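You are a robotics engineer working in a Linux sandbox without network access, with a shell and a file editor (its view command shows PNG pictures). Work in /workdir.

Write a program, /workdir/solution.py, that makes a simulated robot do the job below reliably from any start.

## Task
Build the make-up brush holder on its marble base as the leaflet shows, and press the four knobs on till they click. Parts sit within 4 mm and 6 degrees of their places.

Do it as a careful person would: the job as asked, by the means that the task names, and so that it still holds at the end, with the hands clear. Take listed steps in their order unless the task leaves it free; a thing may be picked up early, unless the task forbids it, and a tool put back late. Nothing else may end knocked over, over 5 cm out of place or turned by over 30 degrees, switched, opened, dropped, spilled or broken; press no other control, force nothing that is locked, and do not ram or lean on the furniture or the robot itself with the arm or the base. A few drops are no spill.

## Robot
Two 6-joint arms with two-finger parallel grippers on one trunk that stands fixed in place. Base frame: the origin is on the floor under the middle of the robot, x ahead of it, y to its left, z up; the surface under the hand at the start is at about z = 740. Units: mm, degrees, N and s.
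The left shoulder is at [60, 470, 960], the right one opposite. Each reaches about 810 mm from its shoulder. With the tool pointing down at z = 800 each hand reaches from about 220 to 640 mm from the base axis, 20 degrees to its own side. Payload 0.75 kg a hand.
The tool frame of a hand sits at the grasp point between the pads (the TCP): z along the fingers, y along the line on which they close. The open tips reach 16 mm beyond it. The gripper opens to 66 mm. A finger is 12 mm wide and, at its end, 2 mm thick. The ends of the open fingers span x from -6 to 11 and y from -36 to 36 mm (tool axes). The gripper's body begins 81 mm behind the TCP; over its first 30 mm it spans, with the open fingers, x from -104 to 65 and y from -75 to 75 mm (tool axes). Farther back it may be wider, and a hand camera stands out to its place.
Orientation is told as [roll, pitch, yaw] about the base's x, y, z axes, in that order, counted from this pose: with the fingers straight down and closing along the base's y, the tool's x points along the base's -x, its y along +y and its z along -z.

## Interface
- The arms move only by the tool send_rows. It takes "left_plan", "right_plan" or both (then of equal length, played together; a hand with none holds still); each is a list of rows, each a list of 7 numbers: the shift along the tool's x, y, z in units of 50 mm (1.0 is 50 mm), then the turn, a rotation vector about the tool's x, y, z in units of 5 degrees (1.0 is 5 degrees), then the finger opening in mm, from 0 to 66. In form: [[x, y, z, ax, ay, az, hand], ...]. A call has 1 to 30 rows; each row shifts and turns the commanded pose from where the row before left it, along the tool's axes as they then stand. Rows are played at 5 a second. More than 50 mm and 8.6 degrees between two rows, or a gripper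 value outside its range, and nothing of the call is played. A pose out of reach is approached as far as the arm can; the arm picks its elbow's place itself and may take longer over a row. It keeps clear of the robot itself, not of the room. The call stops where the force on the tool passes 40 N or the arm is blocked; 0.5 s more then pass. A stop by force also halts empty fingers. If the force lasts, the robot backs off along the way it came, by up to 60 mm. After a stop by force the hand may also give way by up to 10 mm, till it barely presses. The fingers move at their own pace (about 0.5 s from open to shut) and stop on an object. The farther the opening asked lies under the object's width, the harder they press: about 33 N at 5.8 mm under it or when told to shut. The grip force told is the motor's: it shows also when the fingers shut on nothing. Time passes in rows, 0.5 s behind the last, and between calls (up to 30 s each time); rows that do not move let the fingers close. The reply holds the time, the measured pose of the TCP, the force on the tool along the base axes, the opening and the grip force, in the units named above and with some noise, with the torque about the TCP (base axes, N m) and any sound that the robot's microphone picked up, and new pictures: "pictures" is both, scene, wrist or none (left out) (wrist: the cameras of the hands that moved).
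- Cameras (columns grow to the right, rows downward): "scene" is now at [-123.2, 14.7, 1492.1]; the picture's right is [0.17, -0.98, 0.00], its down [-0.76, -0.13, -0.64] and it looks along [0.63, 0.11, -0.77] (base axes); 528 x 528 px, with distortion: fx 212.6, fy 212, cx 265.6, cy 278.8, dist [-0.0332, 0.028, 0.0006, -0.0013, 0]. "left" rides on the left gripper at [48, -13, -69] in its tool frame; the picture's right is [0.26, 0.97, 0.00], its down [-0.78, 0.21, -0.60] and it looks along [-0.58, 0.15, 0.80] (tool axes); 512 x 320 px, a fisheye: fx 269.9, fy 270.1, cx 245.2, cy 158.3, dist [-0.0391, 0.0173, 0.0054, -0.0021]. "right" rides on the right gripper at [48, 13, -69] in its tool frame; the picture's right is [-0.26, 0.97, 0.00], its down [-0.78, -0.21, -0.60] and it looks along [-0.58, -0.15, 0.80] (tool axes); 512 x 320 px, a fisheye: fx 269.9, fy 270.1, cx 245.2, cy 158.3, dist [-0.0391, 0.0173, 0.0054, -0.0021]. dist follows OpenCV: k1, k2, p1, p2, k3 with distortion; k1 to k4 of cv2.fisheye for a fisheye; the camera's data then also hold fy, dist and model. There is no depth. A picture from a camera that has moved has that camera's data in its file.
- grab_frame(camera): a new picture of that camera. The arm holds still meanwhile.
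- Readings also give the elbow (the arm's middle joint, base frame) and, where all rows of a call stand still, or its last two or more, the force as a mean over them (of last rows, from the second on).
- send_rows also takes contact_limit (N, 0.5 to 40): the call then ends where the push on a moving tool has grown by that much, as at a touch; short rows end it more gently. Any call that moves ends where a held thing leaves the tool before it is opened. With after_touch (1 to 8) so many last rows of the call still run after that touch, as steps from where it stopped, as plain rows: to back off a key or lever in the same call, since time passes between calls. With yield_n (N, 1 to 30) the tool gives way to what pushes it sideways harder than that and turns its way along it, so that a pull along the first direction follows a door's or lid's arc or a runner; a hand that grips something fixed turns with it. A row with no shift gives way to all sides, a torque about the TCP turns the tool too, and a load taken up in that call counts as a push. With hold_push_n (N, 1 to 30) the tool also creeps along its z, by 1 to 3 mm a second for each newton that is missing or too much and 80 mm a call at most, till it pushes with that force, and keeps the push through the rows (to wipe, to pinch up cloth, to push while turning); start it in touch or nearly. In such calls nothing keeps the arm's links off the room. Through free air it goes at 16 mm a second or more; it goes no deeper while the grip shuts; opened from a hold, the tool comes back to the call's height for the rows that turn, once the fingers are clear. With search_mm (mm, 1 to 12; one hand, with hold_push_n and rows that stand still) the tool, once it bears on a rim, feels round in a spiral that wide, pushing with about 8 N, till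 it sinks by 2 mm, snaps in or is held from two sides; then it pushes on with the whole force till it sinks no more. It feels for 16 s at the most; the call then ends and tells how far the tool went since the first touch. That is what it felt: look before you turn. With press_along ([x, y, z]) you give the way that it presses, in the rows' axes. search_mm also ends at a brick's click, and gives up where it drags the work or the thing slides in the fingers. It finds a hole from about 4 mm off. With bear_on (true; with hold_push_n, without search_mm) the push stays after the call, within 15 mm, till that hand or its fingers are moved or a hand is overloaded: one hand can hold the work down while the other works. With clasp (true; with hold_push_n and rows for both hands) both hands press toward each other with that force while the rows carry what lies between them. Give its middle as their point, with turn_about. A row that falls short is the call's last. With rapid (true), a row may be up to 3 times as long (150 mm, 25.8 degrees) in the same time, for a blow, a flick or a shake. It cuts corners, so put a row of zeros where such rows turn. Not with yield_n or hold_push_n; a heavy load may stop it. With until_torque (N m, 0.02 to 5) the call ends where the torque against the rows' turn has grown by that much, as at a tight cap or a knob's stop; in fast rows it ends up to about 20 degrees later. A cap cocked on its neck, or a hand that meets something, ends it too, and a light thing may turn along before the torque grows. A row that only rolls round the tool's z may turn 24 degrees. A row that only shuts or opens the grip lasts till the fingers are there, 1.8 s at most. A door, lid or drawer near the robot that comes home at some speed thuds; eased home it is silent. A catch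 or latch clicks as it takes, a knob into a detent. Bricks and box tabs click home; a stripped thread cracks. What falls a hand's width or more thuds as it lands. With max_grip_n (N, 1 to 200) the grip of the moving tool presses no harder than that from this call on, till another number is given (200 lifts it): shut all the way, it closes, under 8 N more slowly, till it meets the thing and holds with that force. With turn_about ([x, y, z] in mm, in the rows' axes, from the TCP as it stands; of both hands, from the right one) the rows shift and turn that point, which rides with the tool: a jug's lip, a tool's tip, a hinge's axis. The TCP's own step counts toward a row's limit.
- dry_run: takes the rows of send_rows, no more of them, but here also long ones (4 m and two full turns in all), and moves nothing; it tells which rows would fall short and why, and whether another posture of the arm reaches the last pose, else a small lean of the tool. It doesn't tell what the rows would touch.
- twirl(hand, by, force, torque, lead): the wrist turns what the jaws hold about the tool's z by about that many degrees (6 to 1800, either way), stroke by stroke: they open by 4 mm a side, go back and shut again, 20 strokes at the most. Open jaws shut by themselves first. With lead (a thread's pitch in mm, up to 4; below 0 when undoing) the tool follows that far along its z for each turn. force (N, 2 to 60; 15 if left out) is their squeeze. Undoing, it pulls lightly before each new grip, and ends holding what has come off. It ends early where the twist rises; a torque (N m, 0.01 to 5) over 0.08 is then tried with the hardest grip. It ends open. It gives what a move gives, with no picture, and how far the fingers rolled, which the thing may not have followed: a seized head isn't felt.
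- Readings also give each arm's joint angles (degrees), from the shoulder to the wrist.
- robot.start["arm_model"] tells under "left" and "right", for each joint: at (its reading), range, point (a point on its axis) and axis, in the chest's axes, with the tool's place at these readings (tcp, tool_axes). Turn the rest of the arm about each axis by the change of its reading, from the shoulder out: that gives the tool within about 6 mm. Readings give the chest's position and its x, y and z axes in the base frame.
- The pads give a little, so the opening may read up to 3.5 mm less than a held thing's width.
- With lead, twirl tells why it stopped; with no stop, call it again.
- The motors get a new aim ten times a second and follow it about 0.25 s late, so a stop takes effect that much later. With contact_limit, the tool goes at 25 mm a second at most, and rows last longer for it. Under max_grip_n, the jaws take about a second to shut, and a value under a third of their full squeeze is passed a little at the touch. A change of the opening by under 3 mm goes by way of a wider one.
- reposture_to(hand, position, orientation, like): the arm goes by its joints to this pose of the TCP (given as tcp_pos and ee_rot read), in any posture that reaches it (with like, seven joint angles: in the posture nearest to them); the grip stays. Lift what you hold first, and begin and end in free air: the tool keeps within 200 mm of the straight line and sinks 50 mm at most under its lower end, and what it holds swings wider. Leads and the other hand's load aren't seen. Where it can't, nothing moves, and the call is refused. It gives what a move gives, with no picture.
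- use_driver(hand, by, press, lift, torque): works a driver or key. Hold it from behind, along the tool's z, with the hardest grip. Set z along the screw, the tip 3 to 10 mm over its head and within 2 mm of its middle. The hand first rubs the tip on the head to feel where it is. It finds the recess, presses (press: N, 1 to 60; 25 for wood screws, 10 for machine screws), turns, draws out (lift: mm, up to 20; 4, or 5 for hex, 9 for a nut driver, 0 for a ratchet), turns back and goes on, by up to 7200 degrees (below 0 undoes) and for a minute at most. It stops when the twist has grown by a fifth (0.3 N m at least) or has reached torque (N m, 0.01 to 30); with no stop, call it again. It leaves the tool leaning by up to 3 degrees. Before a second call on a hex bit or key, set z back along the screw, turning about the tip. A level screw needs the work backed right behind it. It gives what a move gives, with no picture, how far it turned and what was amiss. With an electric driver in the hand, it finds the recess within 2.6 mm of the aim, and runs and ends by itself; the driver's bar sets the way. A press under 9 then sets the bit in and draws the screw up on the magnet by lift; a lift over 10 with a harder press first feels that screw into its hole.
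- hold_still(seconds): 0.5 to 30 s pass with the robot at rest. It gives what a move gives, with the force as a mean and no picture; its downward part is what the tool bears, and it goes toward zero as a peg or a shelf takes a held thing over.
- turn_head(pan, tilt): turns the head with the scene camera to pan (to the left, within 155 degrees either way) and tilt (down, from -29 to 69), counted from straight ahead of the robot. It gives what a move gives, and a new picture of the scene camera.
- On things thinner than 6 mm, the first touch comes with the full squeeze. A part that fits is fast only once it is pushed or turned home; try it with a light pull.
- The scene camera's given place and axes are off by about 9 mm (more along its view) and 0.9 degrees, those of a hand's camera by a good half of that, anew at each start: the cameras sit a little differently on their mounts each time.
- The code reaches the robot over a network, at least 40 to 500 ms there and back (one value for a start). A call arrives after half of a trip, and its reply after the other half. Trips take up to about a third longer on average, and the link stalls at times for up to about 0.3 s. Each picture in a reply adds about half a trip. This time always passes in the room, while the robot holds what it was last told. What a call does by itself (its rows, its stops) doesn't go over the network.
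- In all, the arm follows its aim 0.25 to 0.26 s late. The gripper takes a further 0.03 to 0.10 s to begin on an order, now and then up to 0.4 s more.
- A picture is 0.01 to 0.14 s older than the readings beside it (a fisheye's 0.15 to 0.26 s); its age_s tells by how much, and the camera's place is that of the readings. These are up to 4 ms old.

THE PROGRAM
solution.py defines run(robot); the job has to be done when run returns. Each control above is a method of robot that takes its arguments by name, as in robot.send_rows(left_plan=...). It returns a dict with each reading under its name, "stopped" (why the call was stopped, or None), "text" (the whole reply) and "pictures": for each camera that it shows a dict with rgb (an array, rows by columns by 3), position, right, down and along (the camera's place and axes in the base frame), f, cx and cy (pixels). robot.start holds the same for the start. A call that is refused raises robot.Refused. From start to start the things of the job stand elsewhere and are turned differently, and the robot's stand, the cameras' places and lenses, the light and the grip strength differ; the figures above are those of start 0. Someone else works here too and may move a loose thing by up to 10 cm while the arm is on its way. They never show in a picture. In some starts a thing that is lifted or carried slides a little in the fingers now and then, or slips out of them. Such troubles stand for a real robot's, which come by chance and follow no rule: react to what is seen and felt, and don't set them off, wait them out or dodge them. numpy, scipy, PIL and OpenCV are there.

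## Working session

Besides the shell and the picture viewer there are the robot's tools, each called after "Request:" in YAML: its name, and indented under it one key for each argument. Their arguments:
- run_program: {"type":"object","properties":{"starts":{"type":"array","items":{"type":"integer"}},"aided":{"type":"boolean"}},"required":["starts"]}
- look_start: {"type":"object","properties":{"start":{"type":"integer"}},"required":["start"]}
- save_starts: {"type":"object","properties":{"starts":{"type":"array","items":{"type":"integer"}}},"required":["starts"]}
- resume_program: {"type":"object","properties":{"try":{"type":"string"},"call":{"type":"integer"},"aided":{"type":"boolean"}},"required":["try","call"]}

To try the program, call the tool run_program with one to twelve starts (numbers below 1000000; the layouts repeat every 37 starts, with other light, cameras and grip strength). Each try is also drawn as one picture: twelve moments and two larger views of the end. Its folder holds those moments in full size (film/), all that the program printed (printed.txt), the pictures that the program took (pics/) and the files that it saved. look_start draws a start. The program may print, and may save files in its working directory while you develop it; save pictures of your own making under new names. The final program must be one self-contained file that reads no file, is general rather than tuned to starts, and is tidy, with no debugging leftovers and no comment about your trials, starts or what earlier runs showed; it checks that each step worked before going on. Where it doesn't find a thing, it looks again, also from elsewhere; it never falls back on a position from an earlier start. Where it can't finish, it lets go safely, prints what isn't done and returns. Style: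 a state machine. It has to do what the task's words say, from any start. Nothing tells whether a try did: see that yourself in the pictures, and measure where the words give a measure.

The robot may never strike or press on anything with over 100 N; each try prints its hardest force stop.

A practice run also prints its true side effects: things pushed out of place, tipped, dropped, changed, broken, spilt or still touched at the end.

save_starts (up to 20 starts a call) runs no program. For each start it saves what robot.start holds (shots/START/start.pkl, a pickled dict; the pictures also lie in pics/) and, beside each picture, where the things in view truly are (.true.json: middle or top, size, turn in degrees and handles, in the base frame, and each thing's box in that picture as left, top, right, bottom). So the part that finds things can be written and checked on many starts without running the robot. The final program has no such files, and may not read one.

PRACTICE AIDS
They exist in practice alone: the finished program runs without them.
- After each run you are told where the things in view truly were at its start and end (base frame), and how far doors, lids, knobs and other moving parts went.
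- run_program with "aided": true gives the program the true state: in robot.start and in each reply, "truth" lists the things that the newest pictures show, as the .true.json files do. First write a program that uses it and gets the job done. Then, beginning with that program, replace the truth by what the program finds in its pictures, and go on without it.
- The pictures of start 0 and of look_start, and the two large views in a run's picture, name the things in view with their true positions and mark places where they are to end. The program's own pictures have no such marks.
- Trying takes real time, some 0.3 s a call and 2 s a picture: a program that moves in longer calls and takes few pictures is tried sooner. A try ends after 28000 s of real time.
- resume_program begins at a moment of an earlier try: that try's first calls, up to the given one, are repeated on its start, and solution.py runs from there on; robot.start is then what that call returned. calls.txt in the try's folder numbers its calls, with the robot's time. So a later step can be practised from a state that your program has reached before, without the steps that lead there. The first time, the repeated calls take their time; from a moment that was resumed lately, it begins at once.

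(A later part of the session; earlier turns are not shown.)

```bash
cd /workdir && sed -n 901,1380p solution.py
```

```text
            return places
        for width in (8.0, 6.0, 4.0, 3.0, 2.0, 1.0):
            steps = self.view.rng.normal(0, width, (16, 3)) * (1, 1, 0.7) * (np.arange(16) > 0)[:, None]
            tried = places[:, None] + steps
            scores = self.score(dots, tried.reshape(-1, 3)).reshape(-1, 16)
            places, best = tried[np.arange(len(places)), scores.argmax(1)], scores.max(1)
        return distinct(places[np.argsort(-best)][:(best > least).sum()], 16.0, 12)

    def knobs(self, shape):
        """The places (x, y) of small pale things with no pale thing beside them."""
        return self.spot(shape.dots + (0, 0, TABLE_Z + 3, 0, 0), None, 0.88)[:, :2]

    def table(self):
        """Points of bare table."""
        values, seen = self.read(TABLE_CELLS, WOOD)
        bare = cv2.morphologyEx((seen & (values > 0.7)).astype(np.uint8), cv2.MORPH_OPEN, np.ones((5, 5), np.uint8))
        return TABLE_CELLS[bare > 0][:, :2]


def distinct(places, apart, most):
    kept = []
    while len(places) and len(kept) < most:
        kept.append(places[0])
        places = places[np.linalg.norm(places[:, :2] - places[0, :2], axis=1) > apart]
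    return np.reshape(kept, (-1, 3))


def open_dots(view, body, members):
    """The coloured dots of a thing and of what it holds, less those that were hidden where it last stood."""
    pieces, dots = [body, *members], []
    for piece in pieces:
        own = piece.shape.dots
        if body.placed:
            others = [other for other in pieces if other is not piece]
            own = own[~blocked(view.camera.place(), apply(piece.pose(), own[:, :3]), others)]
        dots.append(np.c_[apply(np.eye(4) if piece is body else piece.local, own[:, :3]), own[:, 3:]])
    return np.concatenate(dots)


def locate(colours, body, members, height=0.0, allowed=None):
    """Finds a thing that stands on the table by its colours, then by the edges of it and of what it holds."""
    view, belief, results = colours.view, body.belief, []
    dots = open_dots(view, body, members) + (0, 0, TABLE_Z + height, 0, 0)
    edged = [piece for piece in (body, *members) if len(piece.shape.rows)]
    before, saved = (body.parent, body.placed, view.bodies), belief.save()
    view.bodies = list({*view.bodies, body, *members})
    for x, y, yaw in colours.spot(dots, allowed, 0.55 if allowed is None else 0.4)[:4]:
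        body.put(None, frame((x, y, TABLE_Z + height), yaw=yaw), [4, 4, 0.4, 0.15, 0.15, 2.5])
        if view.fit(edged, need=0.42, least=0.25 * body_share(edged)):
            if body in edged or colours.shows_most(members):
                results.append(((view.support - 0.25) * view.exposed, belief.save()))
        belief.restore(saved)
    if results:
        belief.restore(max(results, key=lambda result: result[0])[1])
    else:
        body.parent, body.placed, view.bodies = before
    return bool(results)


def body_share(bodies):
    """The weight of edges that a clear view of the bodies would give."""
    return sum(0.4 * body.shape.rows[:, 18].sum() for body in bodies)


# ---------------------------------------------------------------- finding a part that lies anyhow

class Hunt:
    """Seeks a part, in any pose, where several views show its colour and no known thing accounts for it."""

    TURNS = Rotation.create_group("O").as_matrix()

    def __init__(self, shots, part, known):
        self.shots, self.part, self.rng = shots, part, np.random.default_rng(0)
        self.tint, self.middle = int(part.shape.dots[0, 3]), part.shape.centroid()
        self.dots = part.shape.filling(self.rng, 70) - self.middle
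        self.depths = [self.depth_of(shot, known) for shot in shots]
        for shot in shots:
            shot.view.bodies = known

    def depth_of(self, shot, known):
        """How far the view is free; not at all in glare, or where a known thing has a like colour."""
        def hulls(things):
            return [apply(thing.pose(), corners_of(*box)) for thing in things for box in thing.shape.boxes]

        view, alike = shot.view, (GREY, PALE) if self.tint == GREY else (self.tint,)
        twins = view.depth_of(hulls(thing for thing in known if np.isin(thing.shape.dots[:1, 3], alike).any()))
        twins = cv2.erode(twins, np.ones((5, 5), np.uint8)) < view.FAR
        free = np.minimum(view.depth, view.depth_of(hulls(known)) + 8)
        return np.where(twins | shot.glare & (self.tint != GREY), 0, free)

    def evidence(self, points):
        """From 0 to 1, how much the views together show the colour at each point."""
        product = 1.0
        for shot, depth in zip(self.shots, self.depths):
            u, v, inside = shot.view.cells(points)
            seen = inside & (depth[v, u] > np.linalg.norm(points - shot.view.camera.place(), axis=-1))
            product = product * np.where(seen, 0.03 + 0.97 * shot.smooth[v, u, self.tint], 0.45)
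        return product ** (1 / len(self.shots)) * (points[..., 2] > TABLE_Z - 2)

    def score(self, turns, places):
        return self.evidence(self.dots @ np.swapaxes(turns, -1, -2) + places[..., None, :]).mean(-1)

    def poses(self, centre, reach):
        """Poses at which the part fills its colour best."""
        rng = self.rng
        points = rng.uniform((-reach, -reach, 0), (reach, reach, 130), (200000, 3)) + (*centre[:2], TABLE_Z)
        values = self.evidence(points)
        points = points[values > max(0.55, 0.7 * values.max())]
        if not len(points):
            return []
        turns = Rotation.from_quat(rng.normal(size=(6000, 4))).as_matrix()
        places = rng.choice(points, 6000) - np.einsum("nij,nj->ni", turns, rng.choice(self.dots, 6000))
        best = np.argsort(-self.score(turns, places))[:40]
        turns, places, each = turns[best], places[best], np.arange(40)
        for width in np.geomspace(8, 0.7, 22):
            steps = rng.normal(0, width, (40, 20, 6)) * (np.arange(20) > 0)[:, None]
            tried = Rotation.from_rotvec(steps[..., 3:].reshape(-1, 3) * 1.6, degrees=True).as_matrix()
            turns, places = tried.reshape(40, 20, 3, 3) @ turns[:, None], places[:, None] + steps[..., :3]
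            scores = self.score(turns, places)
            turns, places, scores = (values[each, scores.argmax(1)] for values in (turns, places, scores))
        poses = []
        for k in np.argsort(-scores)[:min(3, (scores > 0.52).sum())]:
            twins = turns[k] @ self.TURNS
            twins = twins[self.score(twins, places[k]) > scores[k] - 0.15]
            twins = twins[twins[:, 2, 2] >= 0] if self.part.kind is FRAME else twins  # its two faces are alike
            poses += [frame(places[k], R) @ frame(-self.middle) for R in twins]
        return poses

    def find(self, centre, reach):
        """Places the part at the pose whose edges match best. False if none does."""
        part, views, belief = self.part, [shot.view for shot in self.shots], self.part.belief
        start, parent, best, most = belief.save(), part.parent, None, 4.0
        for T in self.poses(centre, reach):
            belief.restore(start)
            part.put(None, T, np.zeros(6))
            part.loosen([3, 3, 3, 4, 4, 10], T @ frame(self.middle))
            fitted = [view for view in views if view.fit([part], need=0.36)]
            surplus = sum((view.support - 0.3) * view.exposed for view in fitted) * (1 + 0.02 * T[2, 2])
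            if len(fitted) > 1 and surplus > most:
                best, most = belief.save(), surplus
        belief.restore(best or start)
        part.parent = None if best else parent
        return best is not None


# ---------------------------------------------------------------- the arms

class Trouble(Exception):
    """A step did not work."""


class Gone(Trouble):
    """A thing does not show where it should."""

    def __init__(self, thing):
        super().__init__(f"the {thing.name} is not where it should be")
        self.thing = thing


class Unclear(Trouble):
    """A knob does not look as it should; it may lie on its side."""


class Awkward(Trouble):
    """A part, now seen from near, cannot be taken in the way that was planned."""


def between(A, B, step, angle):
    """Evenly spaced poses from A (left out) to B."""
    v = gap(A, B)
    count = int(max(1, np.ceil(norm(v[:3]) / step), np.ceil(norm(v[3:]) / angle)))
    return [nudged(A, v * k / count) for k in range(1, count + 1)]


class Hand:
    """One arm: its estimated true pose, and moves that allow for its sag and friction."""

    MOUNTS = {"left": frame([48, -13, -69], turn([-31.14, -23.97, 72.46])),
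              "right": frame([48, 13, -69], turn([-25.67, -33.36, 100.8]))}
    MOUNT_SIGMAS = [2.7, 2.7, 7.0, 0.3, 0.35, 0.3]
    PLAY = [0.45, 0.45, 0.5, 0.12, 0.12, 0.08]
    STIFFNESS = np.array([50, 265, 227, 10, 37, 10]) * RAD

    def __init__(self, rig, side):
        self.rig, self.side, self.sign = rig, side, 1 if side == "left" else -1
        shoulder = np.array(rig.robot.start["chest position"]) + (60, 470 * self.sign, 0)
        self.chain = Chain(rig.belief, shoulder)
        self.tool, self.camera = Body(rig.belief, "tool"), Body(rig.belief, "camera")
        self.tool.put(self.chain, np.eye(4), self.PLAY)
        self.camera.put(self.tool, self.MOUNTS[side], self.MOUNT_SIGMAS)
        self.reading = self.aim = read_pose(rig.robot.start, side)
        self.opening, self.load, self.fell_short, self.calibrated = 66.0, None, False, False
        self.read(rig.robot.start)

    def read(self, reply):
        reading = read_pose(reply, self.side)
        moved = gap(self.reading, reading)
        self.tool.fade(np.exp(-norm(moved[:3]) / 150 - norm(moved[3:]) / 30 - 0.002), self.PLAY)
        self.reading, self.chain.q = reading, self.chain.solve(reading)
        self.width = reply[self.side + "_width"]

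    def pose(self):
        return self.tool.pose()

    def angles(self, T):
        """What the joints read when the tool truly stands at T."""
        q = self.chain.solve(T @ inverse(self.tool.local))
        return q - self.chain.error(q)

    def aim_for(self, q, step, push):
        """The command that brings the joints, by the given step, to q and pushes there with a force."""
        loads = self.chain.loads(q)
        sag = np.array([0, 0.15 * loads[0], 0.1 * loads[1], 0, 0, 0])
        friction = np.array([0.08, 0.11 * abs(loads[0]), 0.45, 0.12, 0.15, 0.18])
        torque = push @ self.chain.jacobian(q, self.chain.forward(q)[:3, 3])[:3] / RAD / 1000
        strain = torque / self.STIFFNESS
        return self.chain.forward(q - sag + np.tanh((step + strain) / 0.08) * friction + strain)

    def rows_to(self, aim):
        rows = []
        for T in between(self.aim, aim, 45.0, 8.0):
            v = gap(self.aim, T).reshape(2, 3) @ self.aim[:3, :3]
            rows.append([*(v[0] / 50).tolist(), *(v[1] / 5).tolist(), float(self.opening)])
            self.aim = T
        return rows

    def send(self, rows, **options):
        for first in range(0, len(rows), 30):
            plan = {self.side + "_plan": rows[first:first + 30]}
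            reply = self.rig.call("send_rows", pictures="none", **plan, **options)
            if reply["stopped"]:
                self.aim = self.reading
                raise Trouble(f"the {self.side} arm was stopped: {reply['stopped']}")
            self.fell_short |= "out of reach" in reply["text"]
            if self.load and not self.holds(self.load.kind):
                raise Trouble(f"the {self.load.name} slipped")

    def holds(self, kind):
        return abs(self.width - kind.width) < (1.2 if kind.width < 5 else 2.5)

    def rows_for(self, angles, push):
        rows, last = [], self.chain.q
        for q, force in zip(angles, np.broadcast_to(push, (len(angles), 3))):
            rows += self.rows_to(self.aim_for(q, q - last, force))
            last = q
        return rows

    def can_play(self, angles):
        """Asks the robot whether the way is clear of its own body."""
        aim = self.aim
        rows = self.rows_for(angles[::-1][::1 + len(angles) // 14][::-1], np.zeros(3))
        self.aim = aim
        return "every row is in reach" in self.rig.robot.dry_run(**{self.side + "_plan": rows[:30]})["text"]

    def play(self, angles, push=(0, 0, 0), free=True):
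        """Takes the joints through the given readings, one a row; in free air it learns from the miss."""
        self.fell_short = False
        self.send(self.rows_for(angles, push))
        miss = self.chain.q - angles[-1]
        if self.fell_short:
            self.aim = self.aim_for(self.chain.q, np.zeros(6), np.asarray(push))
        elif free:
            gain = np.clip(abs(miss).max() / 1.5, 0.35, 0.9)
            self.aim = self.chain.forward(self.chain.solve(self.aim) + gain * miss)

    def glide(self, *poses, step=15.0, **options):
        """Moves in straight lines through true poses."""
        path = [self.pose()]
        for T in poses:
            path += between(path[-1], T, step, step / 3)
        self.play([self.angles(T) for T in path[1:]], **options)

    def settle(self, goal, tip=(0, 0, 0), slack=(0.7, 1.5), tries=6):
        """Corrects until a point of the tool is at its place, sideways and in height."""
        for _ in range(tries):
            miss = apply(goal, tip) - apply(self.pose(), tip)
            if norm(miss[:2]) < slack[0] and abs(miss[2]) < slack[1] and norm(gap(self.pose(), goal)[3:]) < 0.7:
                return
            self.glide(goal)

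    def grip(self, opening, rows=2):
        self.opening = opening
        self.send([[0.0] * 6 + [float(opening)]] * rows)

    def jump(self, T):
        """Goes to a pose in free air by the robot's own planner, which also fixes the command."""
        angles = Rotation.from_matrix(T[:3, :3] @ DOWN).as_euler("xyz", degrees=True)
        self.rig.call("reposture_to", hand=self.side, position=T[:3, 3].tolist(), orientation=angles.tolist())
        self.aim = T


class Rig:
    """The robot with its cameras, and the things that it knows of."""

    def __init__(self, robot):
        self.robot, self.belief, self.things, self.sounds, self.woods = robot, Belief(), [], "", {}
        self.left, self.right = self.hands = Hand(self, "left"), Hand(self, "right")
        self.stands = [Body(self.belief, "stand") for _ in range(3)]
        self.deck = self.add("deck", DECK)
        self.deck.put(None, np.eye(4), np.zeros(6))

    def call(self, name, **arguments):
        reply = getattr(self.robot, name)(**arguments)
        for hand in self.hands:
            hand.read(reply)
        self.sounds += f" {reply.get('heard') or ''}"
        return reply

    def other(self, hand):
        return self.right if hand is self.left else self.left

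    def add(self, name, shape):
        self.things.append(Body(self.belief, name, shape))
        return self.things[-1]

    def obstacles(self, *but):
        return [thing for thing in self.things if thing.found() and thing not in but]

    def hulls(self, viewer=None, fingers=True):
        hulls = []
        for hand in self.hands:
            own = hand is viewer
            pieces = list(BODY_HULLS[:3] if own else BODY_HULLS)
            pieces += finger_hulls(hand.width) if fingers or not own else []
            hulls += [apply(hand.pose(), piece) for piece in pieces]
        return hulls

    def pictures(self, *hands):
        plans = {hand.side + "_plan": [[0.0] * 6 + [float(hand.opening)]] for hand in hands}
        pictures = self.call("send_rows", pictures="wrist", **plans)["pictures"]
        return [pictures[hand.side] for hand in hands]

    def look(self, *hands):
        """The views from the hands' cameras, taken at rest."""
        pictures = self.pictures(*hands)
        return [View(pic, hand.camera, self.obstacles(), self.hulls(hand)) for hand, pic in zip(hands, pictures)]

    def shoot(self, hand, stand):
        """The colours of a view whose camera stays behind on a stand when the hand moves on."""
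        shot = Colours(self.look(hand)[0], self.woods)
        stand.put(hand.camera, np.eye(4), np.zeros(6))
        stand.join(None)
        shot.view.camera = stand
        return shot

    def calibrate(self, hand):
        """Finds how the camera sits on its mount from the outline of the fingers at three openings."""
        shots, results = [], []
        for opening in (34.0, 50.0, 66.0):
            hand.grip(opening, 3)
            view = View(*self.pictures(hand), hand.camera, [], self.hulls(hand, fingers=False))
            shots.append((view, fingers_shape(hand.width)))
        start = self.belief.save()
        for first, shift in itertools.product(range(len(shots)), (0, -9, 9)):
            self.belief.restore(start)
            hand.camera.local = hand.camera.local @ raised(shift)
            for view, hand.tool.shape in shots[first:] + shots[:first]:
                view.fit([hand.tool])
            results.append((np.mean([view.support for view, _ in shots]) - abs(shift) / 900, self.belief.save()))
        support, best = max(results, key=lambda result: result[0])
        hand.calibrated = support > 0.72
        self.belief.restore(best if hand.calibrated else start)
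        hand.camera.loosen([0.2, 0.2, 0.2, 0, 0, 0])


# ---------------------------------------------------------------- finding room for the arms

def cloud_of(hulls, spacing):
    """Points spread over the edges and diagonals of convex pieces."""
    points = [np.linspace(a, b, int(norm(b - a) / spacing) + 2)
              for hull in map(np.array, hulls) for k, a in enumerate(hull) for b in hull[:k]]
    points = np.concatenate(points)
    return points[np.unique(np.round(points / (0.7 * spacing)), axis=0, return_index=True)[1]]


def skin_of(box, margin, spacing):
    """Points spread over the faces of a box that has been widened by a margin."""
    low, high = np.min(box, 0) - margin, np.max(box, 0) + margin
    ticks = [np.linspace(a, b, int((b - a) / spacing) + 2) for a, b in zip(low, high)]
    grid = np.array(list(itertools.product(*ticks)))
    return grid[((grid == low) | (grid == high)).any(1)]


BODY_BOXES = np.array([(np.min(hull, 0), np.max(hull, 0)) for hull in BODY_HULLS], float)
BODY_CLOUD = np.concatenate([skin_of(box, 7.0, 18.0) for box in BODY_BOXES])
FINGER_CLOUD = np.r_[cloud_of(FINGER_HULLS[:1], 7.0), cloud_of(FINGER_HULLS[1:], 16.0)]


def hand_cloud(width):
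    finger = FINGER_CLOUD + (0, width / 2, 0)
    return np.r_[finger, finger * (1, -1, 1), BODY_CLOUD]


def distance_to(boxes, points):
    """The least distance from points to boxes; inside them it is below 0."""
    outside = np.maximum(boxes[:, None, 0] - points, points - boxes[:, None, 1])
    return (np.linalg.norm(np.maximum(outside, 0), axis=-1) + np.minimum(outside.max(-1), 0)).min()


def clearance(points, things, enough=40.0):
    """The least distance from the points to the things."""
    least = enough
    for thing in things:
        T = thing.pose()
        span = apply(T, corners_of(*thing.shape.span()))
        near = points[((points > span.min(0) - least) & (points < span.max(0) + least)).all(1)]
        if len(near):
            least = min(least, distance_to(np.array(thing.shape.boxes, float), apply(inverse(T), near)))
    return least


@functools.cache
def surface(shape):
    return np.concatenate([skin_of(box, 0.0, 11.0) for box in shape.boxes])


def body_gap(T, things):
    """The clearance of the gripper's body from the parts, which could pass between the points of its cloud."""
    near = [thing for thing in things if isinstance(thing, Part) and norm(thing.place() - T[:3, 3]) < 280]
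    points = [apply(inverse(T) @ thing.pose(), surface(thing.shape)) for thing in near]
    return distance_to(BODY_BOXES, np.concatenate(points)) - 5 if near else np.inf


def arm_spheres(hand, T):
    """Centres and radii of balls that hold the forearm and the hand."""
    _, joints, _ = hand.chain.walk(hand.chain.solve(T))
    on_hand = np.array([(0, 0, -160, 42), (0, 0, -110, 45), (0, -50, -95, 36), (0, 50, -95, 36), (-72, 0, -108, 48),
                        (45, 0, -78, 38), (0, -30, -50, 38), (0, 30, -50, 38), (0, -22, -5, 26), (0, 22, -5, 26)])
    forearm = np.c_[np.linspace(joints[2], joints[3], 7), np.full(7, 50.0)]
    return np.r_[forearm, np.c_[apply(T, on_hand[:, :3]), on_hand[:, 3]]]


def arm_gap(first, second):
    apart = np.linalg.norm(first[:, None, :3] - second[None, :, :3], axis=-1)
    return (apart - first[:, None, 3] - second[None, :, 3]).min()


def ease(hand, T):
    """How many degrees the arm has to spare at this pose; below 0 it is out of reach."""
    q = hand.angles(T)
    return min((q - hand.chain.LOWEST).min(), (hand.chain.HIGHEST - q).min())


def room(T, width, things, load=None):
    """The clearance that a hand, and its load, have at this pose."""
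    points = hand_cloud(width)
    if load is not None:
        points = np.r_[points, apply(load.local, load.shape.cloud())]
    points = apply(T, points)
    height = points[:, 2].min() - TABLE_Z
    return min(clearance(points, things), body_gap(T, things), height + 4, 1.5 * height + 2.5)


# Rise, pull towards the shoulder, and the share of the way at each end that does nothing else.
DETOURS = ((0, 0, 0), (40, 0, 0), (40, 0, 0.2), (40, 50, 0), (90, 0, 0), (90, 0, 0.25), (90, 50, 0), (130, 0, 0.25),
           (90, 110, 0), (150, 60, 0), (150, 30, 0.25), (150, 130, 0), (180, 70, 0.25), (220, 160, 0), (230, 110, 0.25))


def route(hand, goal):
    """Joint readings that lead to a true pose, over or round what is in the way; None if there are none."""
    rig, chain = hand.rig, hand.chain
    other, things = rig.other(hand), rig.obstacles(hand.load)
    spheres = arm_spheres(other, other.pose())
    if arm_gap(arm_spheres(hand, goal), spheres) < 0:
        return None
    start, end = chain.q, hand.angles(goal)
    count = max(2, norm(gap(hand.pose(), goal)[:3]) / 22, abs(end - start).max() / 6)

    def margin(T):
        return min(room(T, hand.width, things, hand.load), arm_gap(arm_spheres(hand, T), spheres))

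    ends = [(T, min(margin(T) - 1, 10)) for T in (hand.pose(), goal)]

    def safe(q, enough):
        T = chain.forward(q + chain.error(q))
        wanted = min(least + 0.25 * norm(gap(E, T) * (1, 1, 0, 2, 2, 2)) for E, least in ends)
        return q[2] > min(22, start[2] - 1) and q[4] > min(8, start[4] - 1) and margin(T) > min(wanted, enough)

    for enough, (rise, pull, wait) in itertools.product((22, 11), DETOURS):
        path = []
```

```bash
cd /workdir && sed -n 1381,1900p solution.py
```

```text
        for t in np.linspace(0, 1, int(count / (1 - wait) + norm([rise, pull]) / 14) + 1)[1:]:
            s = np.clip((t - wait) / (1 - 2 * wait), 0, 1)
            T = chain.forward(start + (3 - 2 * s) * s * s * (end - start))
            inward = unit((chain.shoulder - T[:3, 3]) * (1, 1, 0))
            height = min(1, min(t, 1 - t) / (wait or 0.25))
            path.append(chain.solve(shifted(T, height * rise * UP + height ** 3 * pull * inward)))
            if not safe(path[-1], enough):
                break
        else:
            if hand.can_play(path):
                return path
    return None


def rest_pose(hand):
    return frame(hand.chain.shoulder + (240, -130 * hand.sign, 60), hand_axes(-15 * hand.sign))


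def give_way(hand):
    """Draws an empty hand back to its own side. False if it cannot go, or is there already."""
    out = hand.load is None and norm(hand.pose()[:2, 3] - hand.chain.shoulder[:2]) > 300
    path = out and route(hand, rest_pose(hand))
    if path:
        hand.play(path)
    return bool(path)


def travel(hand, goal):
    """Takes the hand through free air to a true pose; the other arm gives way if it has to."""
    path = route(hand, goal) or give_way(hand.rig.other(hand)) and route(hand, goal)
    if not path:
        raise Trouble(f"no free way for the {hand.side} arm")
    hand.play(path)


def sight_pose(hand, target, heading, tilt, distance, off_axis=42.0):
    """The tool's pose from which its camera sees the target between the open fingers."""
    R, eye = hand_axes(heading, tilt), hand.camera.local[:3, 3]
    line = unit(np.array([-np.sin(off_axis * RAD), -eye[1] / 110, np.cos(off_axis * RAD)]))
    return frame(target - R @ (eye + distance * line), R)


def lookouts(hand, points, distance, pitch, avoid=(), merit=None):
    """Poses from which the hand's camera sees the points, clear of the other arm's poses; best first."""
    rig, target = hand.rig, np.mean(points, 0)
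    other, things = rig.other(hand), rig.obstacles(hand.load)
    taken = [arm_spheres(other, T) for T in (other.pose(), *avoid)]
    outward, options = bearing(target - hand.chain.shoulder), []
    for swing in range(-105, 106, 15):
        for steeper in (-10, 0, 10, 20, 32):
            for farther in (0, 30, 70, 120, 200):
                view = 90 - pitch - steeper
                off_axis = min(42.0, max(view + 5, 25))
                T = sight_pose(hand, target, outward + swing, view - off_axis, distance + farther, off_axis)
                eye = (T @ hand.camera.local)[:3, 3]
                score = -abs(steeper) / 20 - farther / 50 - abs(swing) / 200 + (merit(eye) if merit else 0)
                options.append((norm(gap(hand.pose(), T)[:3]) / 400 - score, len(options), T, eye))
    heapq.heapify(options)
    while options:
        cost, index, T, eye = heapq.heappop(options)
        if eye is None:
            if min(arm_gap(arm_spheres(hand, T), spheres) for spheres in taken) > 25:
                if room(T, 66.0, things, hand.load) > 25:
                    yield T
        elif ease(hand, T) > 3:
            heapq.heappush(options, (cost + 4 * blocked(eye, points, things).mean(), index, T, None))


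def away_from(eyes):
    """A merit for lookouts that favours a new side."""
    return lambda eye: min([220] + [norm(eye - other) for other in eyes]) / 60


def go_look(hand, points, distance, pitch, avoid=(), merit=None):
    """Takes the hand, wide open, to where it sees the points."""
    for T in itertools.islice(lookouts(hand, np.reshape(points, (-1, 3)), distance, pitch, avoid, merit), 0, 12, 2):
        if norm(gap(hand.pose(), T)[:3]) < 8 and norm(gap(hand.pose(), T)[3:]) < 3:
            return
        path = route(hand, T)
        if path:
            hand.opening = 66.0
            hand.play(path)
            return
    if not give_way(hand.rig.other(hand)):
        raise Trouble(f"no place from which the {hand.side} hand can look")
    go_look(hand, points, distance, pitch, avoid, merit)


def make_way(hand, *poses):
    """Draws the other hand back if its arm is too near to these poses."""
    other = hand.rig.other(hand)
    if min(arm_gap(arm_spheres(hand, T), arm_spheres(other, other.pose())) for T in poses) < 25:
        travel(other, rest_pose(other))


def backed(T, distance):
    return T @ raised(-distance)


def let_go(hand, distance=45.0):
    """Takes the strain off the arm, opens the fingers a little and draws them back, or up if the arm is stretched."""
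    hand.load = None
    with contextlib.suppress(Trouble):
        hand.glide(hand.pose(), free=False)
    hand.grip(min(66.0, max(hand.opening, hand.width + 12)))
    ends = backed(hand.pose(), distance), shifted(hand.pose(), distance * UP)
    hand.glide(max(ends, key=lambda T: min(ease(hand, T), 0)), step=7, free=False)


# ---------------------------------------------------------------- the parts and how they are held

QUARTERS = (0, 90, 180, 270)
TILTS = (0, 15, 25, 32, 39, 46)
STEEP_TILTS = (-75, -60, -53, 46, 53, 60, 75, 90)  # for parts that lie on their sides
FLAT_TILTS = (-135, -120, -105, -90, 105, 120, 135)  # for those that can only be moved to a better place
POST_TOP = POST_BODY - SOCKET_DEPTH
PIN_LENGTH = POST_HEIGHT - POST_BODY
KNOB_DOUBT = np.array([4, 4, 0.6, 0, 0, 8])


class Kind:
    """A sort of part.

    width is what the fingers read on it, entry the length of its way into the seat and slack how
    high it may stand there; need is the share of its edges that must show.
    Grasps are pairs of a cost and the tool's pose in the part's frame.
    """

    def __init__(self, name, shape, width, entry, slack, grasps):
        self.name, self.shape, self.width, self.entry, self.slack = name, shape, width, entry, slack
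        self.opening, self.need = 22.0 if width < 5 else 32.0, 0.3 if shape.faint > 0.07 else 0.24
        self.grasps = sorted(grasps, key=lambda option: option[0])


class Part(Body):
    def __init__(self, rig, kind):
        super().__init__(rig.belief, kind.name, kind.shape)
        self.kind, self.seat, self.origin, self.studies = kind, None, None, 0
        rig.things.append(self)

    def centre(self):
        return apply(self.pose(), np.mean(self.shape.span(), 0))

    def go_back(self):
        """Is taken to be where it was picked up."""
        self.put(*self.origin, [0.6, 0.6, 0.3, 1.0, 1.0, 1.0])


def pinch(point, heading, tilt, pad=(4, 0, 16)):
    """The tool's pose with a point of its pads, by default the tip, at the given point."""
    return frame(point, hand_axes(heading, tilt)) @ frame(-np.array(pad))


def plate_grasps(height, offset):
    return [(0.2 * abs(tilt), frame(yaw=yaw) @ pinch((-offset, 0, height - 19), 0, tilt))
            for yaw in (0, 180) for tilt in (0, -12, 12, -24, 24)]


DIVIDER_GRASPS = plate_grasps(80, 19)
POST_GRASPS = [(0.15 * (tilt + z - 70), pinch((0, 0, z), yaw, tilt, (3, 0, 7)))
               for yaw in QUARTERS for tilt in TILTS for z in (60, 70, 82)]
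POST_GRASPS += [(0.2 * abs(tilt) + 2, pinch((0, 0, z), yaw, tilt, (3, 0, 11.5)))
                for yaw in QUARTERS for tilt in STEEP_TILTS + FLAT_TILTS for z in (52, 66, 80)]
FRAME_GRASPS = [(0.15 * tilt, frame(yaw=yaw) @ pinch((0, 45.5 * side, -3), 0, tilt, (5, 0, 16)))
                for yaw in QUARTERS for side in (-1, 1) for tilt in TILTS]
FRAME_GRASPS += [(0.15 * abs(tilt) + 20, frame(yaw=yaw) @ pinch((x, 45.5 * side, 3), 0, tilt, (3, 0, 9)))
                 for yaw in QUARTERS for side in (-1, 1) for x in (-18, 0, 18) for tilt in (-46, -32, 32, 46, 53)]
KNOB_GRASPS = [(0.15 * tilt, pinch((0, 0, 3.5 + tilt / 30), yaw, tilt, (3, 0, 15)))
               for yaw in range(0, 360, 20) for tilt in TILTS]
KNOB_GRASPS += [(0.2 * abs(tilt) + 2, pinch((0, 0, 8.4), yaw, tilt, (3, 0, 12.5)))
                for yaw in range(0, 360, 20) for tilt in STEEP_TILTS + FLAT_TILTS]
KNOB_GRASPS += [(28, frame((0, 0, 8.5), hand_axes(yaw, 90) @ turn([0, 0, roll])) @ frame((-3, 0, -12.5)))
                for yaw in range(0, 360, 10) for roll in (-90, 90)]
BASE_GRASPS = [(0.3 * tilt, frame(yaw=yaw) @ pinch((56.1, y, -6), heading, tilt))
               for yaw in QUARTERS for y in (-PITCH, PITCH) for heading in (-90, 90) for tilt in (0, 12, 24)]

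BASE = Kind("marble base", base_shape(), 7.4, 0, 0, BASE_GRASPS)
WHITE = Kind("white divider", plate_shape(DIVIDER_SIZE, OFF_WHITE, GREY, (40, 80), 0.05), 2.0, 4, 2.3, DIVIDER_GRASPS)
TEAL = Kind("teal divider", plate_shape(DIVIDER_SIZE, OFF_TEAL, GREEN, (0, 40)), 2.0, 80, 2.3, DIVIDER_GRASPS)
POST = Kind("post", post_shape(), 15.2, SOCKET_DEPTH, 4.0, POST_GRASPS)
PANE = Kind("pink pane", plate_shape(PANE_SIZE, OFF_PINK, PINK), 2.0, 100, 4.0, plate_grasps(83, 18))
FRAME = Kind("top frame", frame_shape(), 16.4, PIN_LENGTH, 3.5, FRAME_GRASPS)
KNOB = Kind("knob", knob_shape(), 16.6, 10, 5.0, KNOB_GRASPS)
PLATES = (WHITE, TEAL, PANE)


def lying(part, floor, heading):
    """The pose of a post or knob that lies with its middle over a point of the floor, its head along heading."""
    half = KNOB_RADIUS if part.kind is KNOB else POST_HALF
    return frame(floor + half * UP, yaw=heading) @ frame(R=turn([0, 90, 0])) @ frame(-np.mean(part.shape.span(), 0))


def grips(hand, part):
    """The grasps with which the hand can take the part: cost, degrees to spare, clearance and grasp."""
    things, reserve = hand.rig.obstacles(part), 7 * (lean_of(part.pose()) > 45)  # its heading is less sure if it lies
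    for cost, grasp in part.kind.grasps:
        G = part.pose() @ grasp
        if G[2, 2] < -0.5 and abs(G[2, 1]) < (0.8 if part.kind is FRAME else 0.6):
            spare = min(ease(hand, G) - reserve, ease(hand, shifted(G, 60 * UP)) + 5, 18)
            free = spare > 0 and min(6, *(room(backed(G, back), part.kind.opening, things) for back in (0, 25, 50)))
            if spare > 0 and free > -0.5:
                yield cost + 15 * abs(G[2, 1]), spare, free, grasp


def plan_move(hand, part, seats, options=None):
    """The best score, grasp and number of a seat (a world pose) for taking the part to one of the seats."""
    kind, things, best = part.kind, hand.rig.obstacles(part), (-np.inf, None, None)
    for cost, spare, free, grasp in grips(hand, part) if options is None else options:
        if lean_of(part.pose()) < 5 and 17 - cost < best[0]:
            break
        for index, seat in enumerate(seats if 0.6 * spare + free - cost > best[0] else []):
            X = seat @ grasp
            both = min(spare, ease(hand, X), ease(hand, shifted(X, (kind.entry + 12) * UP)) + 3)
            score = 0.6 * both - cost - abs(hand.angles(X)[5]) / 60
            if both > 0 and score + free > best[0]:
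                least = min(free, room(X, kind.width + 10, things))
                if kind is KNOB and X[2, 3] > 820:  # pressing it on takes room under the gripper's body
                    body = apply(X, BODY_CLOUD)
                    least = min(least, clearance(body, things if X[2, 0] > 0 else [hand.rig.deck]) - 12)
                if least > -0.5 and score + least > best[0]:
                    best = score + least, grasp, index
    return best


def stages(part, spot):
    """The ways in which the part can be left on a spot of the table, each as a list of like poses."""
    if part.kind is KNOB:
        yield [frame(spot, yaw=yaw) for yaw in range(0, 360, 40)]
    if part.kind is POST or part.kind is KNOB and lean_of(part.pose()) > 45:
        for heading in range(0, 360, 30):
            yield [lying(part, spot, heading) @ frame(yaw=yaw) for yaw in QUARTERS]
    if part.kind is FRAME:
        yield [frame(spot, yaw=yaw) for yaw in range(0, 360, 30)]


def sight(hand, part, doubt):
    """Checks with the hand's camera that the part is still there, and finds just where."""
    view, = hand.rig.look(hand)
    colours = Colours(view, hand.rig.woods)
    if part.kind is KNOB:
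        return sight_knob(colours, part)
    guesses = [guess(part, k * np.array([1, 1, 0.3, 0.5, 0.5, 0.6]), frame(part.centre())) for k in (doubt, 4)]
    if not confirm([view], part, guesses, need=0.64 if part.kind is BASE else 0.3) or colours.shows(part) is False:
        raise Gone(part)


def sight_knob(colours, knob):
    """One picture may cast doubt on how a knob rests, but the less so the more often it has been studied."""
    guesses = [guess(knob, KNOB_DOUBT, frame(knob.centre()))] + (knob_guesses(knob) if knob.studies < 2 else [])
    number = confirm([colours.view], knob, guesses, enough=0.72, bias=0.15 * knob.studies - 0.05)
    if not number:
        raise Gone(knob)
    if number > 1 or not knob.studies and colours.shows(knob) is False:
        raise Unclear("the knob may lie on its side")


def knob_guesses(knob):
    """Guesses that a knob stands, or lies in one of the directions in which it is not thought to."""
    middle, now = knob.centre(), knob.pose()
    floor = middle - (8.0 if lean_of(now) < 45 else KNOB_RADIUS) * UP
    poses = [frame(floor)] + [lying(knob, floor, heading) for heading in range(0, 360, 30)]
    return [guess(knob, KNOB_DOUBT, frame(middle), inverse(now) @ T) for T in poses if T[:3, 2] @ now[:3, 2] < 0.9]


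def reach_for(hand, part, grasp, opening, near):
    """Brings the open fingers round the part, with a look from afar and one from near."""
    make_way(hand, part.pose() @ grasp, backed(part.pose() @ grasp, 60))
    hand.opening = opening + 14
    travel(hand, backed(part.pose() @ grasp, 60))
    sight(hand, part, 1.0)
    if ease(hand, part.pose() @ grasp) < -3:
        raise Awkward(f"the {part.name} is out of reach")
    hand.opening = opening
    hand.glide(backed(part.pose() @ grasp, near))
    sight(hand, part, 0.3)
    hand.settle(backed(part.pose() @ grasp, near), slack=(near / 15, 2.5))
    hand.glide(part.pose() @ grasp, step=near / 4)


def close_on(hand, part):
    hand.grip(0, 3)
    if not hand.holds(part.kind) or part.kind is KNOB and hand.width < KNOB.width - 0.9:  # held by its dome
        raise Trouble(f"the fingers missed the {part.name}")
    hand.load = part


def pick(hand, part, grasp):
    """Takes the part and lifts it clear."""
    reach_for(hand, part, grasp, part.kind.opening, 28)
    hand.settle(part.pose() @ grasp, slack=(1.2, 1.5), tries=2)
    close_on(hand, part)
    offset = twist_of(inverse(hand.pose()) @ part.pose() @ grasp) * (1, 0, 1, 0, part.kind is not KNOB, 0)
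    part.origin = part.parent, part.local
    part.put(hand.tool, twist(offset) @ inverse(grasp), np.zeros(6))
    part.loosen([0.8, 0.25, 0.8, 0.6, 1.5, 0.6], about=hand.pose())
    start = hand.pose()
    hand.play([hand.angles(shifted(start, z * UP)) for z in (3, 7, 12, 18, 26, 36, 45)], free=False)


def set_down(hand, T):
    """Lowers the load to a pose and leaves it there."""
    part = hand.load
    above = shifted(T, 25 * UP) @ inverse(part.local)
    make_way(hand, above, T @ inverse(part.local))
    travel(hand, above)
    hand.settle(above)
    hand.glide(shifted(T, -2.5 * UP) @ inverse(part.local), step=4, free=False)
    part.put(None, shifted(T, (part.place() - T[:3, 3]) * (1, 1, 0)), np.zeros(6))
    part.loosen([2, 2, 0.5, 0.1, 0.1, 1], frame(part.place()))
    let_go(hand)


# ---------------------------------------------------------------- seating a part

REST_LEAN = 19.0  # how far the white divider can lean in its groove
RAMP = 30.0  # how far the teal divider is tilted to catch it
ASIDE = 9.5  # how far off the white one's middle it does so
BASE_DOUBTS = [(k, k, 0, 0, 0, k) for k in (0.3, 2.5, 7.0)]
ARM_SHIFTS = [turn([0, 0, yaw]) @ (radius, 0, 0) for radius, step in ((0, 360), (16, 60), (32, 30))
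              for yaw in range(0, 360, step)]
LEAN_DOUBTS = [(0.1, 0.1, 0.1, 0.5, 0.5, 0.2), (0.3, 0.3, 0.5, 2.0, 2.0, 0.6)]
SEAT_DOUBTS = {WHITE: [(0.2, 0.2, 0.2, 1.0, 0.1, 0.2), (0.3, 0.3, 0.7, 5.0, 0.3, 0.3)],
               FRAME: [(k, k, 0.3 * k, 0.2 * k, 0.2 * k, 0.4 * k) for k in (0.5, 2.5)],
               KNOB: [(k, k, k, 0, 0, 0) for k in (0.6, 2.0)]}


def confirm_base(views, base):
    """Finds the base, which may have been pushed, and with it the errors of the arms that look at it."""
    guesses = [guess(base, doubt) for doubt in BASE_DOUBTS]
    guesses += [view.camera.parent.parent.loosen for view in views if view.edges([base])[1].sum() > 13]
    if not confirm(views, base, guesses, need=0.42):
        raise Gone(base)
    for view in views:
        realign(view, base)


def realign(view, base):
    """Seeks far and wide for the errors of an arm whose view does not match what has been built."""
    chain, saved = view.camera.parent.parent, view.belief.save()
    built = [part for part in view.bodies if part.parent is base]
    matches = view.fit([base, *built], need=0.3, least=12) or view.exposed < 12
    view.belief.restore(saved)
    guesses = [functools.partial(chain.loosen, shift) for shift in ARM_SHIFTS]
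    if not matches and not confirm([view], base, guesses, need=0.4, enough=0.55, bias=0.01, also=built):
        view.belief.restore(saved)


def confirm_seated(views, part):
    """Finds how a part stands in its seat; the white divider alone can lean far to either side."""
    doubts = SEAT_DOUBTS.get(part.kind, LEAN_DOUBTS)
    guesses = [guess(part, doubt) for doubt in doubts]
    if part.kind is WHITE:
        guesses += [guess(part, doubts[-1], shift=frame(R=turn([lean, 0, 0]))) for lean in (-22, 22)]
    return confirm(views, part, guesses, part.kind.need)


def foot_heights(kind, X):
    low, high = kind.shape.span()
    return apply(X, corners_of(low, high * (1, 1, 0)))[:, 2]


def at_seat(kind, X):
    """Whether a part at this pose in its seat's frame is all the way down."""
    return foot_heights(kind, X).max() < kind.slack and norm(X[:2, 3]) < 4 and lean_of(X) < 6


def corner_pose(corner, tilt, inset, height):
    """A part tilted so that the given corner is lowest, and drawn back from that corner's walls."""
    sign = np.sign(corner[:2])
    return frame((*(-sign * inset), height)) @ about(corner, (-sign[1] * tilt[1], sign[0] * tilt[0], 0))


def stray(attempt):
    """After the first attempts, each aims a little beside the place where the seat was seen."""
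    return (attempt > 1) * 1.3 * np.array([np.cos(2.4 * attempt), np.sin(2.4 * attempt), 0])


class Fitter:
    """Brings the part in a hand into its seat. Poses are those of the part, in the seat's frame."""

    def __init__(self, hand, base, seat, mates, sights):
        self.hand, self.base, self.seat, self.mates, self.sights = hand, base, seat, mates, sights
        self.rig, self.part, self.kind, self.watcher = hand.rig, hand.load, hand.load.kind, hand.rig.other(hand)
        self.attempts, self.heard_before = 0, len(self.rig.sounds)
        self.lookout, self.shunned = self.watcher.camera.place(), []

    def world(self):
        return self.base.pose() @ self.seat

    def tool(self, X):
        return self.world() @ X @ inverse(self.part.local)

    def above(self, height):
        """The tool's pose that holds the part so far over the mouth of its seat."""
        return self.tool(raised(self.kind.entry + height))

    def pose(self, body=None):
        return inverse(self.world()) @ (body or self.part).pose()

    def height(self, point=(0, 0, 0)):
        return apply(self.pose(), point)[2]

    def over(self, mate, height):
        """The place on the seat's floor under a point of a mate's axis."""
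        return apply(self.pose(mate), (0, 0, height)) * (1, 1, 0)

    def held_end(self):
        return np.sign(inverse(self.part.local)[0, 3])

    def engaged(self):
        return norm(self.pose()[:2, 3]) < 45 and self.height() < self.kind.entry + 20

    def towards_arm(self, axis):
        """1 if this axis of the seat points to the arm's shoulder, else -1."""
        return 1 if apply(inverse(self.world()), self.hand.chain.shoulder)[axis] > 0 else -1

    def seated(self):
        return at_seat(self.kind, self.pose())

    def clicked(self):
        sounds = self.rig.sounds[self.heard_before:]
        return sounds.rfind("snap") > sounds.rfind("pop")

    def stops(self):
        """The heights at which the part is looked at on its way down. A plate may have swung in the fingers."""
        return [36, 12] if self.kind in PLATES and ease(self.hand, self.above(36)) > 0 else [12]

    def watch(self):
        """Sets the other hand to see the seat from the side that this hand's camera cannot judge."""
        poses = [self.tool(np.eye(4))] + [self.above(height) for height in self.stops()]
        if self.kind is TEAL:
            poses.append(self.tool(astride(white_lean(self), 85, RAMP * np.sign(white_lean(self)), 0)))

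        rim = apply(self.base.pose(), square(BASE_HALF, 0, (0, BASE_HALF)))

        def merit(eye):
            across = abs(unit((eye - self.world()[:3, 3])[:2]) @ unit(poses[0][:2, 1]))
            tried = sum(norm(eye - place) < 70 for place in self.shunned)
            return -2 * abs(across - 0.8) - 4 * tried - 4 * blocked(eye, rim, [self.rig.deck]).mean()

        try:
            go_look(self.watcher, apply(self.world(), self.sights), 160, 38, poses, merit)
        except Trouble:
            if norm(self.pose()[:2, 3]) < 60:
                raise
            travel(self.hand, poses[1])  # this arm may have been in the other's way
            self.watch()
        self.lookout = self.watcher.camera.place()

    def look(self, slide=0.3):
        """Finds the base, the part in the fingers and its mates with both hands' cameras."""
        views = self.rig.look(self.watcher, self.hand)
        confirm_base(views, self.base)
        self.confirm_grip(views[::-1], slide)
        for mate in self.mates:
            if confirm_seated(views, mate) is False and self.kind is TEAL and self.height() > 70:
                raise Gone(mate)

    def confirm_grip(self, views, slide):
        """Finds how the part sits in the fingers: it may have slid or swung, or have been pushed up."""
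        part, tool, need = self.part, self.hand.pose(), self.kind.need
        slides = [(k, 0.1, k, 0.2, k + 0.2, 0.2) for k in (slide, 3.0, 8.0)]
        guesses = [guess(part, doubt, tool) for doubt in slides]
        guesses += [view.camera.parent.parent.loosen for view in views[::-1] if view.matched < 8]
        if self.kind is POST:
            guesses += [guess(part, slides[1], tool, raised(-drop)) for drop in (12, 24)]
        if self.kind is not KNOB:
            pad = apply(inverse(part.local), (3, 0, 8))
            swings = [about(pad, angle * part.local[1, :3]) for angle in (-11, 11, -22, 22, -33, 33)]
            guesses += [guess(part, slides[1], tool, swing) for swing in swings]
        least = 5.5 if self.kind is PANE and self.height() < 20 else 3
        if confirm(views, part, guesses, need, 0.62 if self.kind is POST else 0.52, least=least) is False:
            raise Gone(part)
        if self.height() < -1.9:
            confirm(views, part, [guess(part, slides[1], tool, raised(rise)) for rise in (0, 7)], need, 1.0, 0.03)

    def hover(self, X, point=(0, 0, 0), slack=0.8):
        self.hand.glide(self.tool(X), step=8)
        self.hand.settle(self.tool(X), apply(self.part.local, point), (slack, 1.2), tries=4)

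    def press(self, *poses, step=1.5, push=(0, 0, 0)):
        self.hand.glide(*map(self.tool, poses), step=step, push=self.world()[:3, :3] @ push, free=False)

    def trace(self, poses):
        """Goes through the poses, one a row."""
        self.hand.play([self.hand.angles(self.tool(X)) for X in poses], free=False)

    def lowest(self):
        return foot_heights(self.kind, self.pose()).min()

    def lift(self, height):
        self.press(raised(height - self.lowest()) @ self.pose(), step=4)

    def drag(self, X, corner, way, depth):
        """Pushes a corner that rests on a rim ever harder towards its place in pose X. True if it dropped in.

        Each push goes sideways first and down afterwards, since the joints' friction differs for the two.
        """
        rim = self.height(corner)
        X = raised(rim - apply(X, corner)[2]) @ X
        for force in (0.5, 1.1, 1.8, 2.6):
            self.press(X, step=9, push=force * unit(way) - 1.5 * UP)
            if self.height(corner) > rim - 1.6:
                self.press(raised(-depth) @ X, step=9, push=force * unit(way))
            if self.height(corner) < rim - 1.6:
                return True
            if (apply(self.pose(), corner) - apply(X, corner)) @ unit(way) > 2.5:
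                break
        return False

    def find_slot(self, slot, corner, tilt, inset, aside):
        """Rests the low corner of a rolled plate beside a slot and draws it across. True if it dropped in."""
        def pose(offset, height):
            return slot @ corner_pose(corner, (tilt, 8), np.array([inset, offset]), height)

        self.hover(pose(aside, 2.5), corner, 1.0)
        self.press(pose(aside, -2))
        return self.drag(pose(0, 0), corner, corner[1] * slot[:3, 1], 3.2)
```

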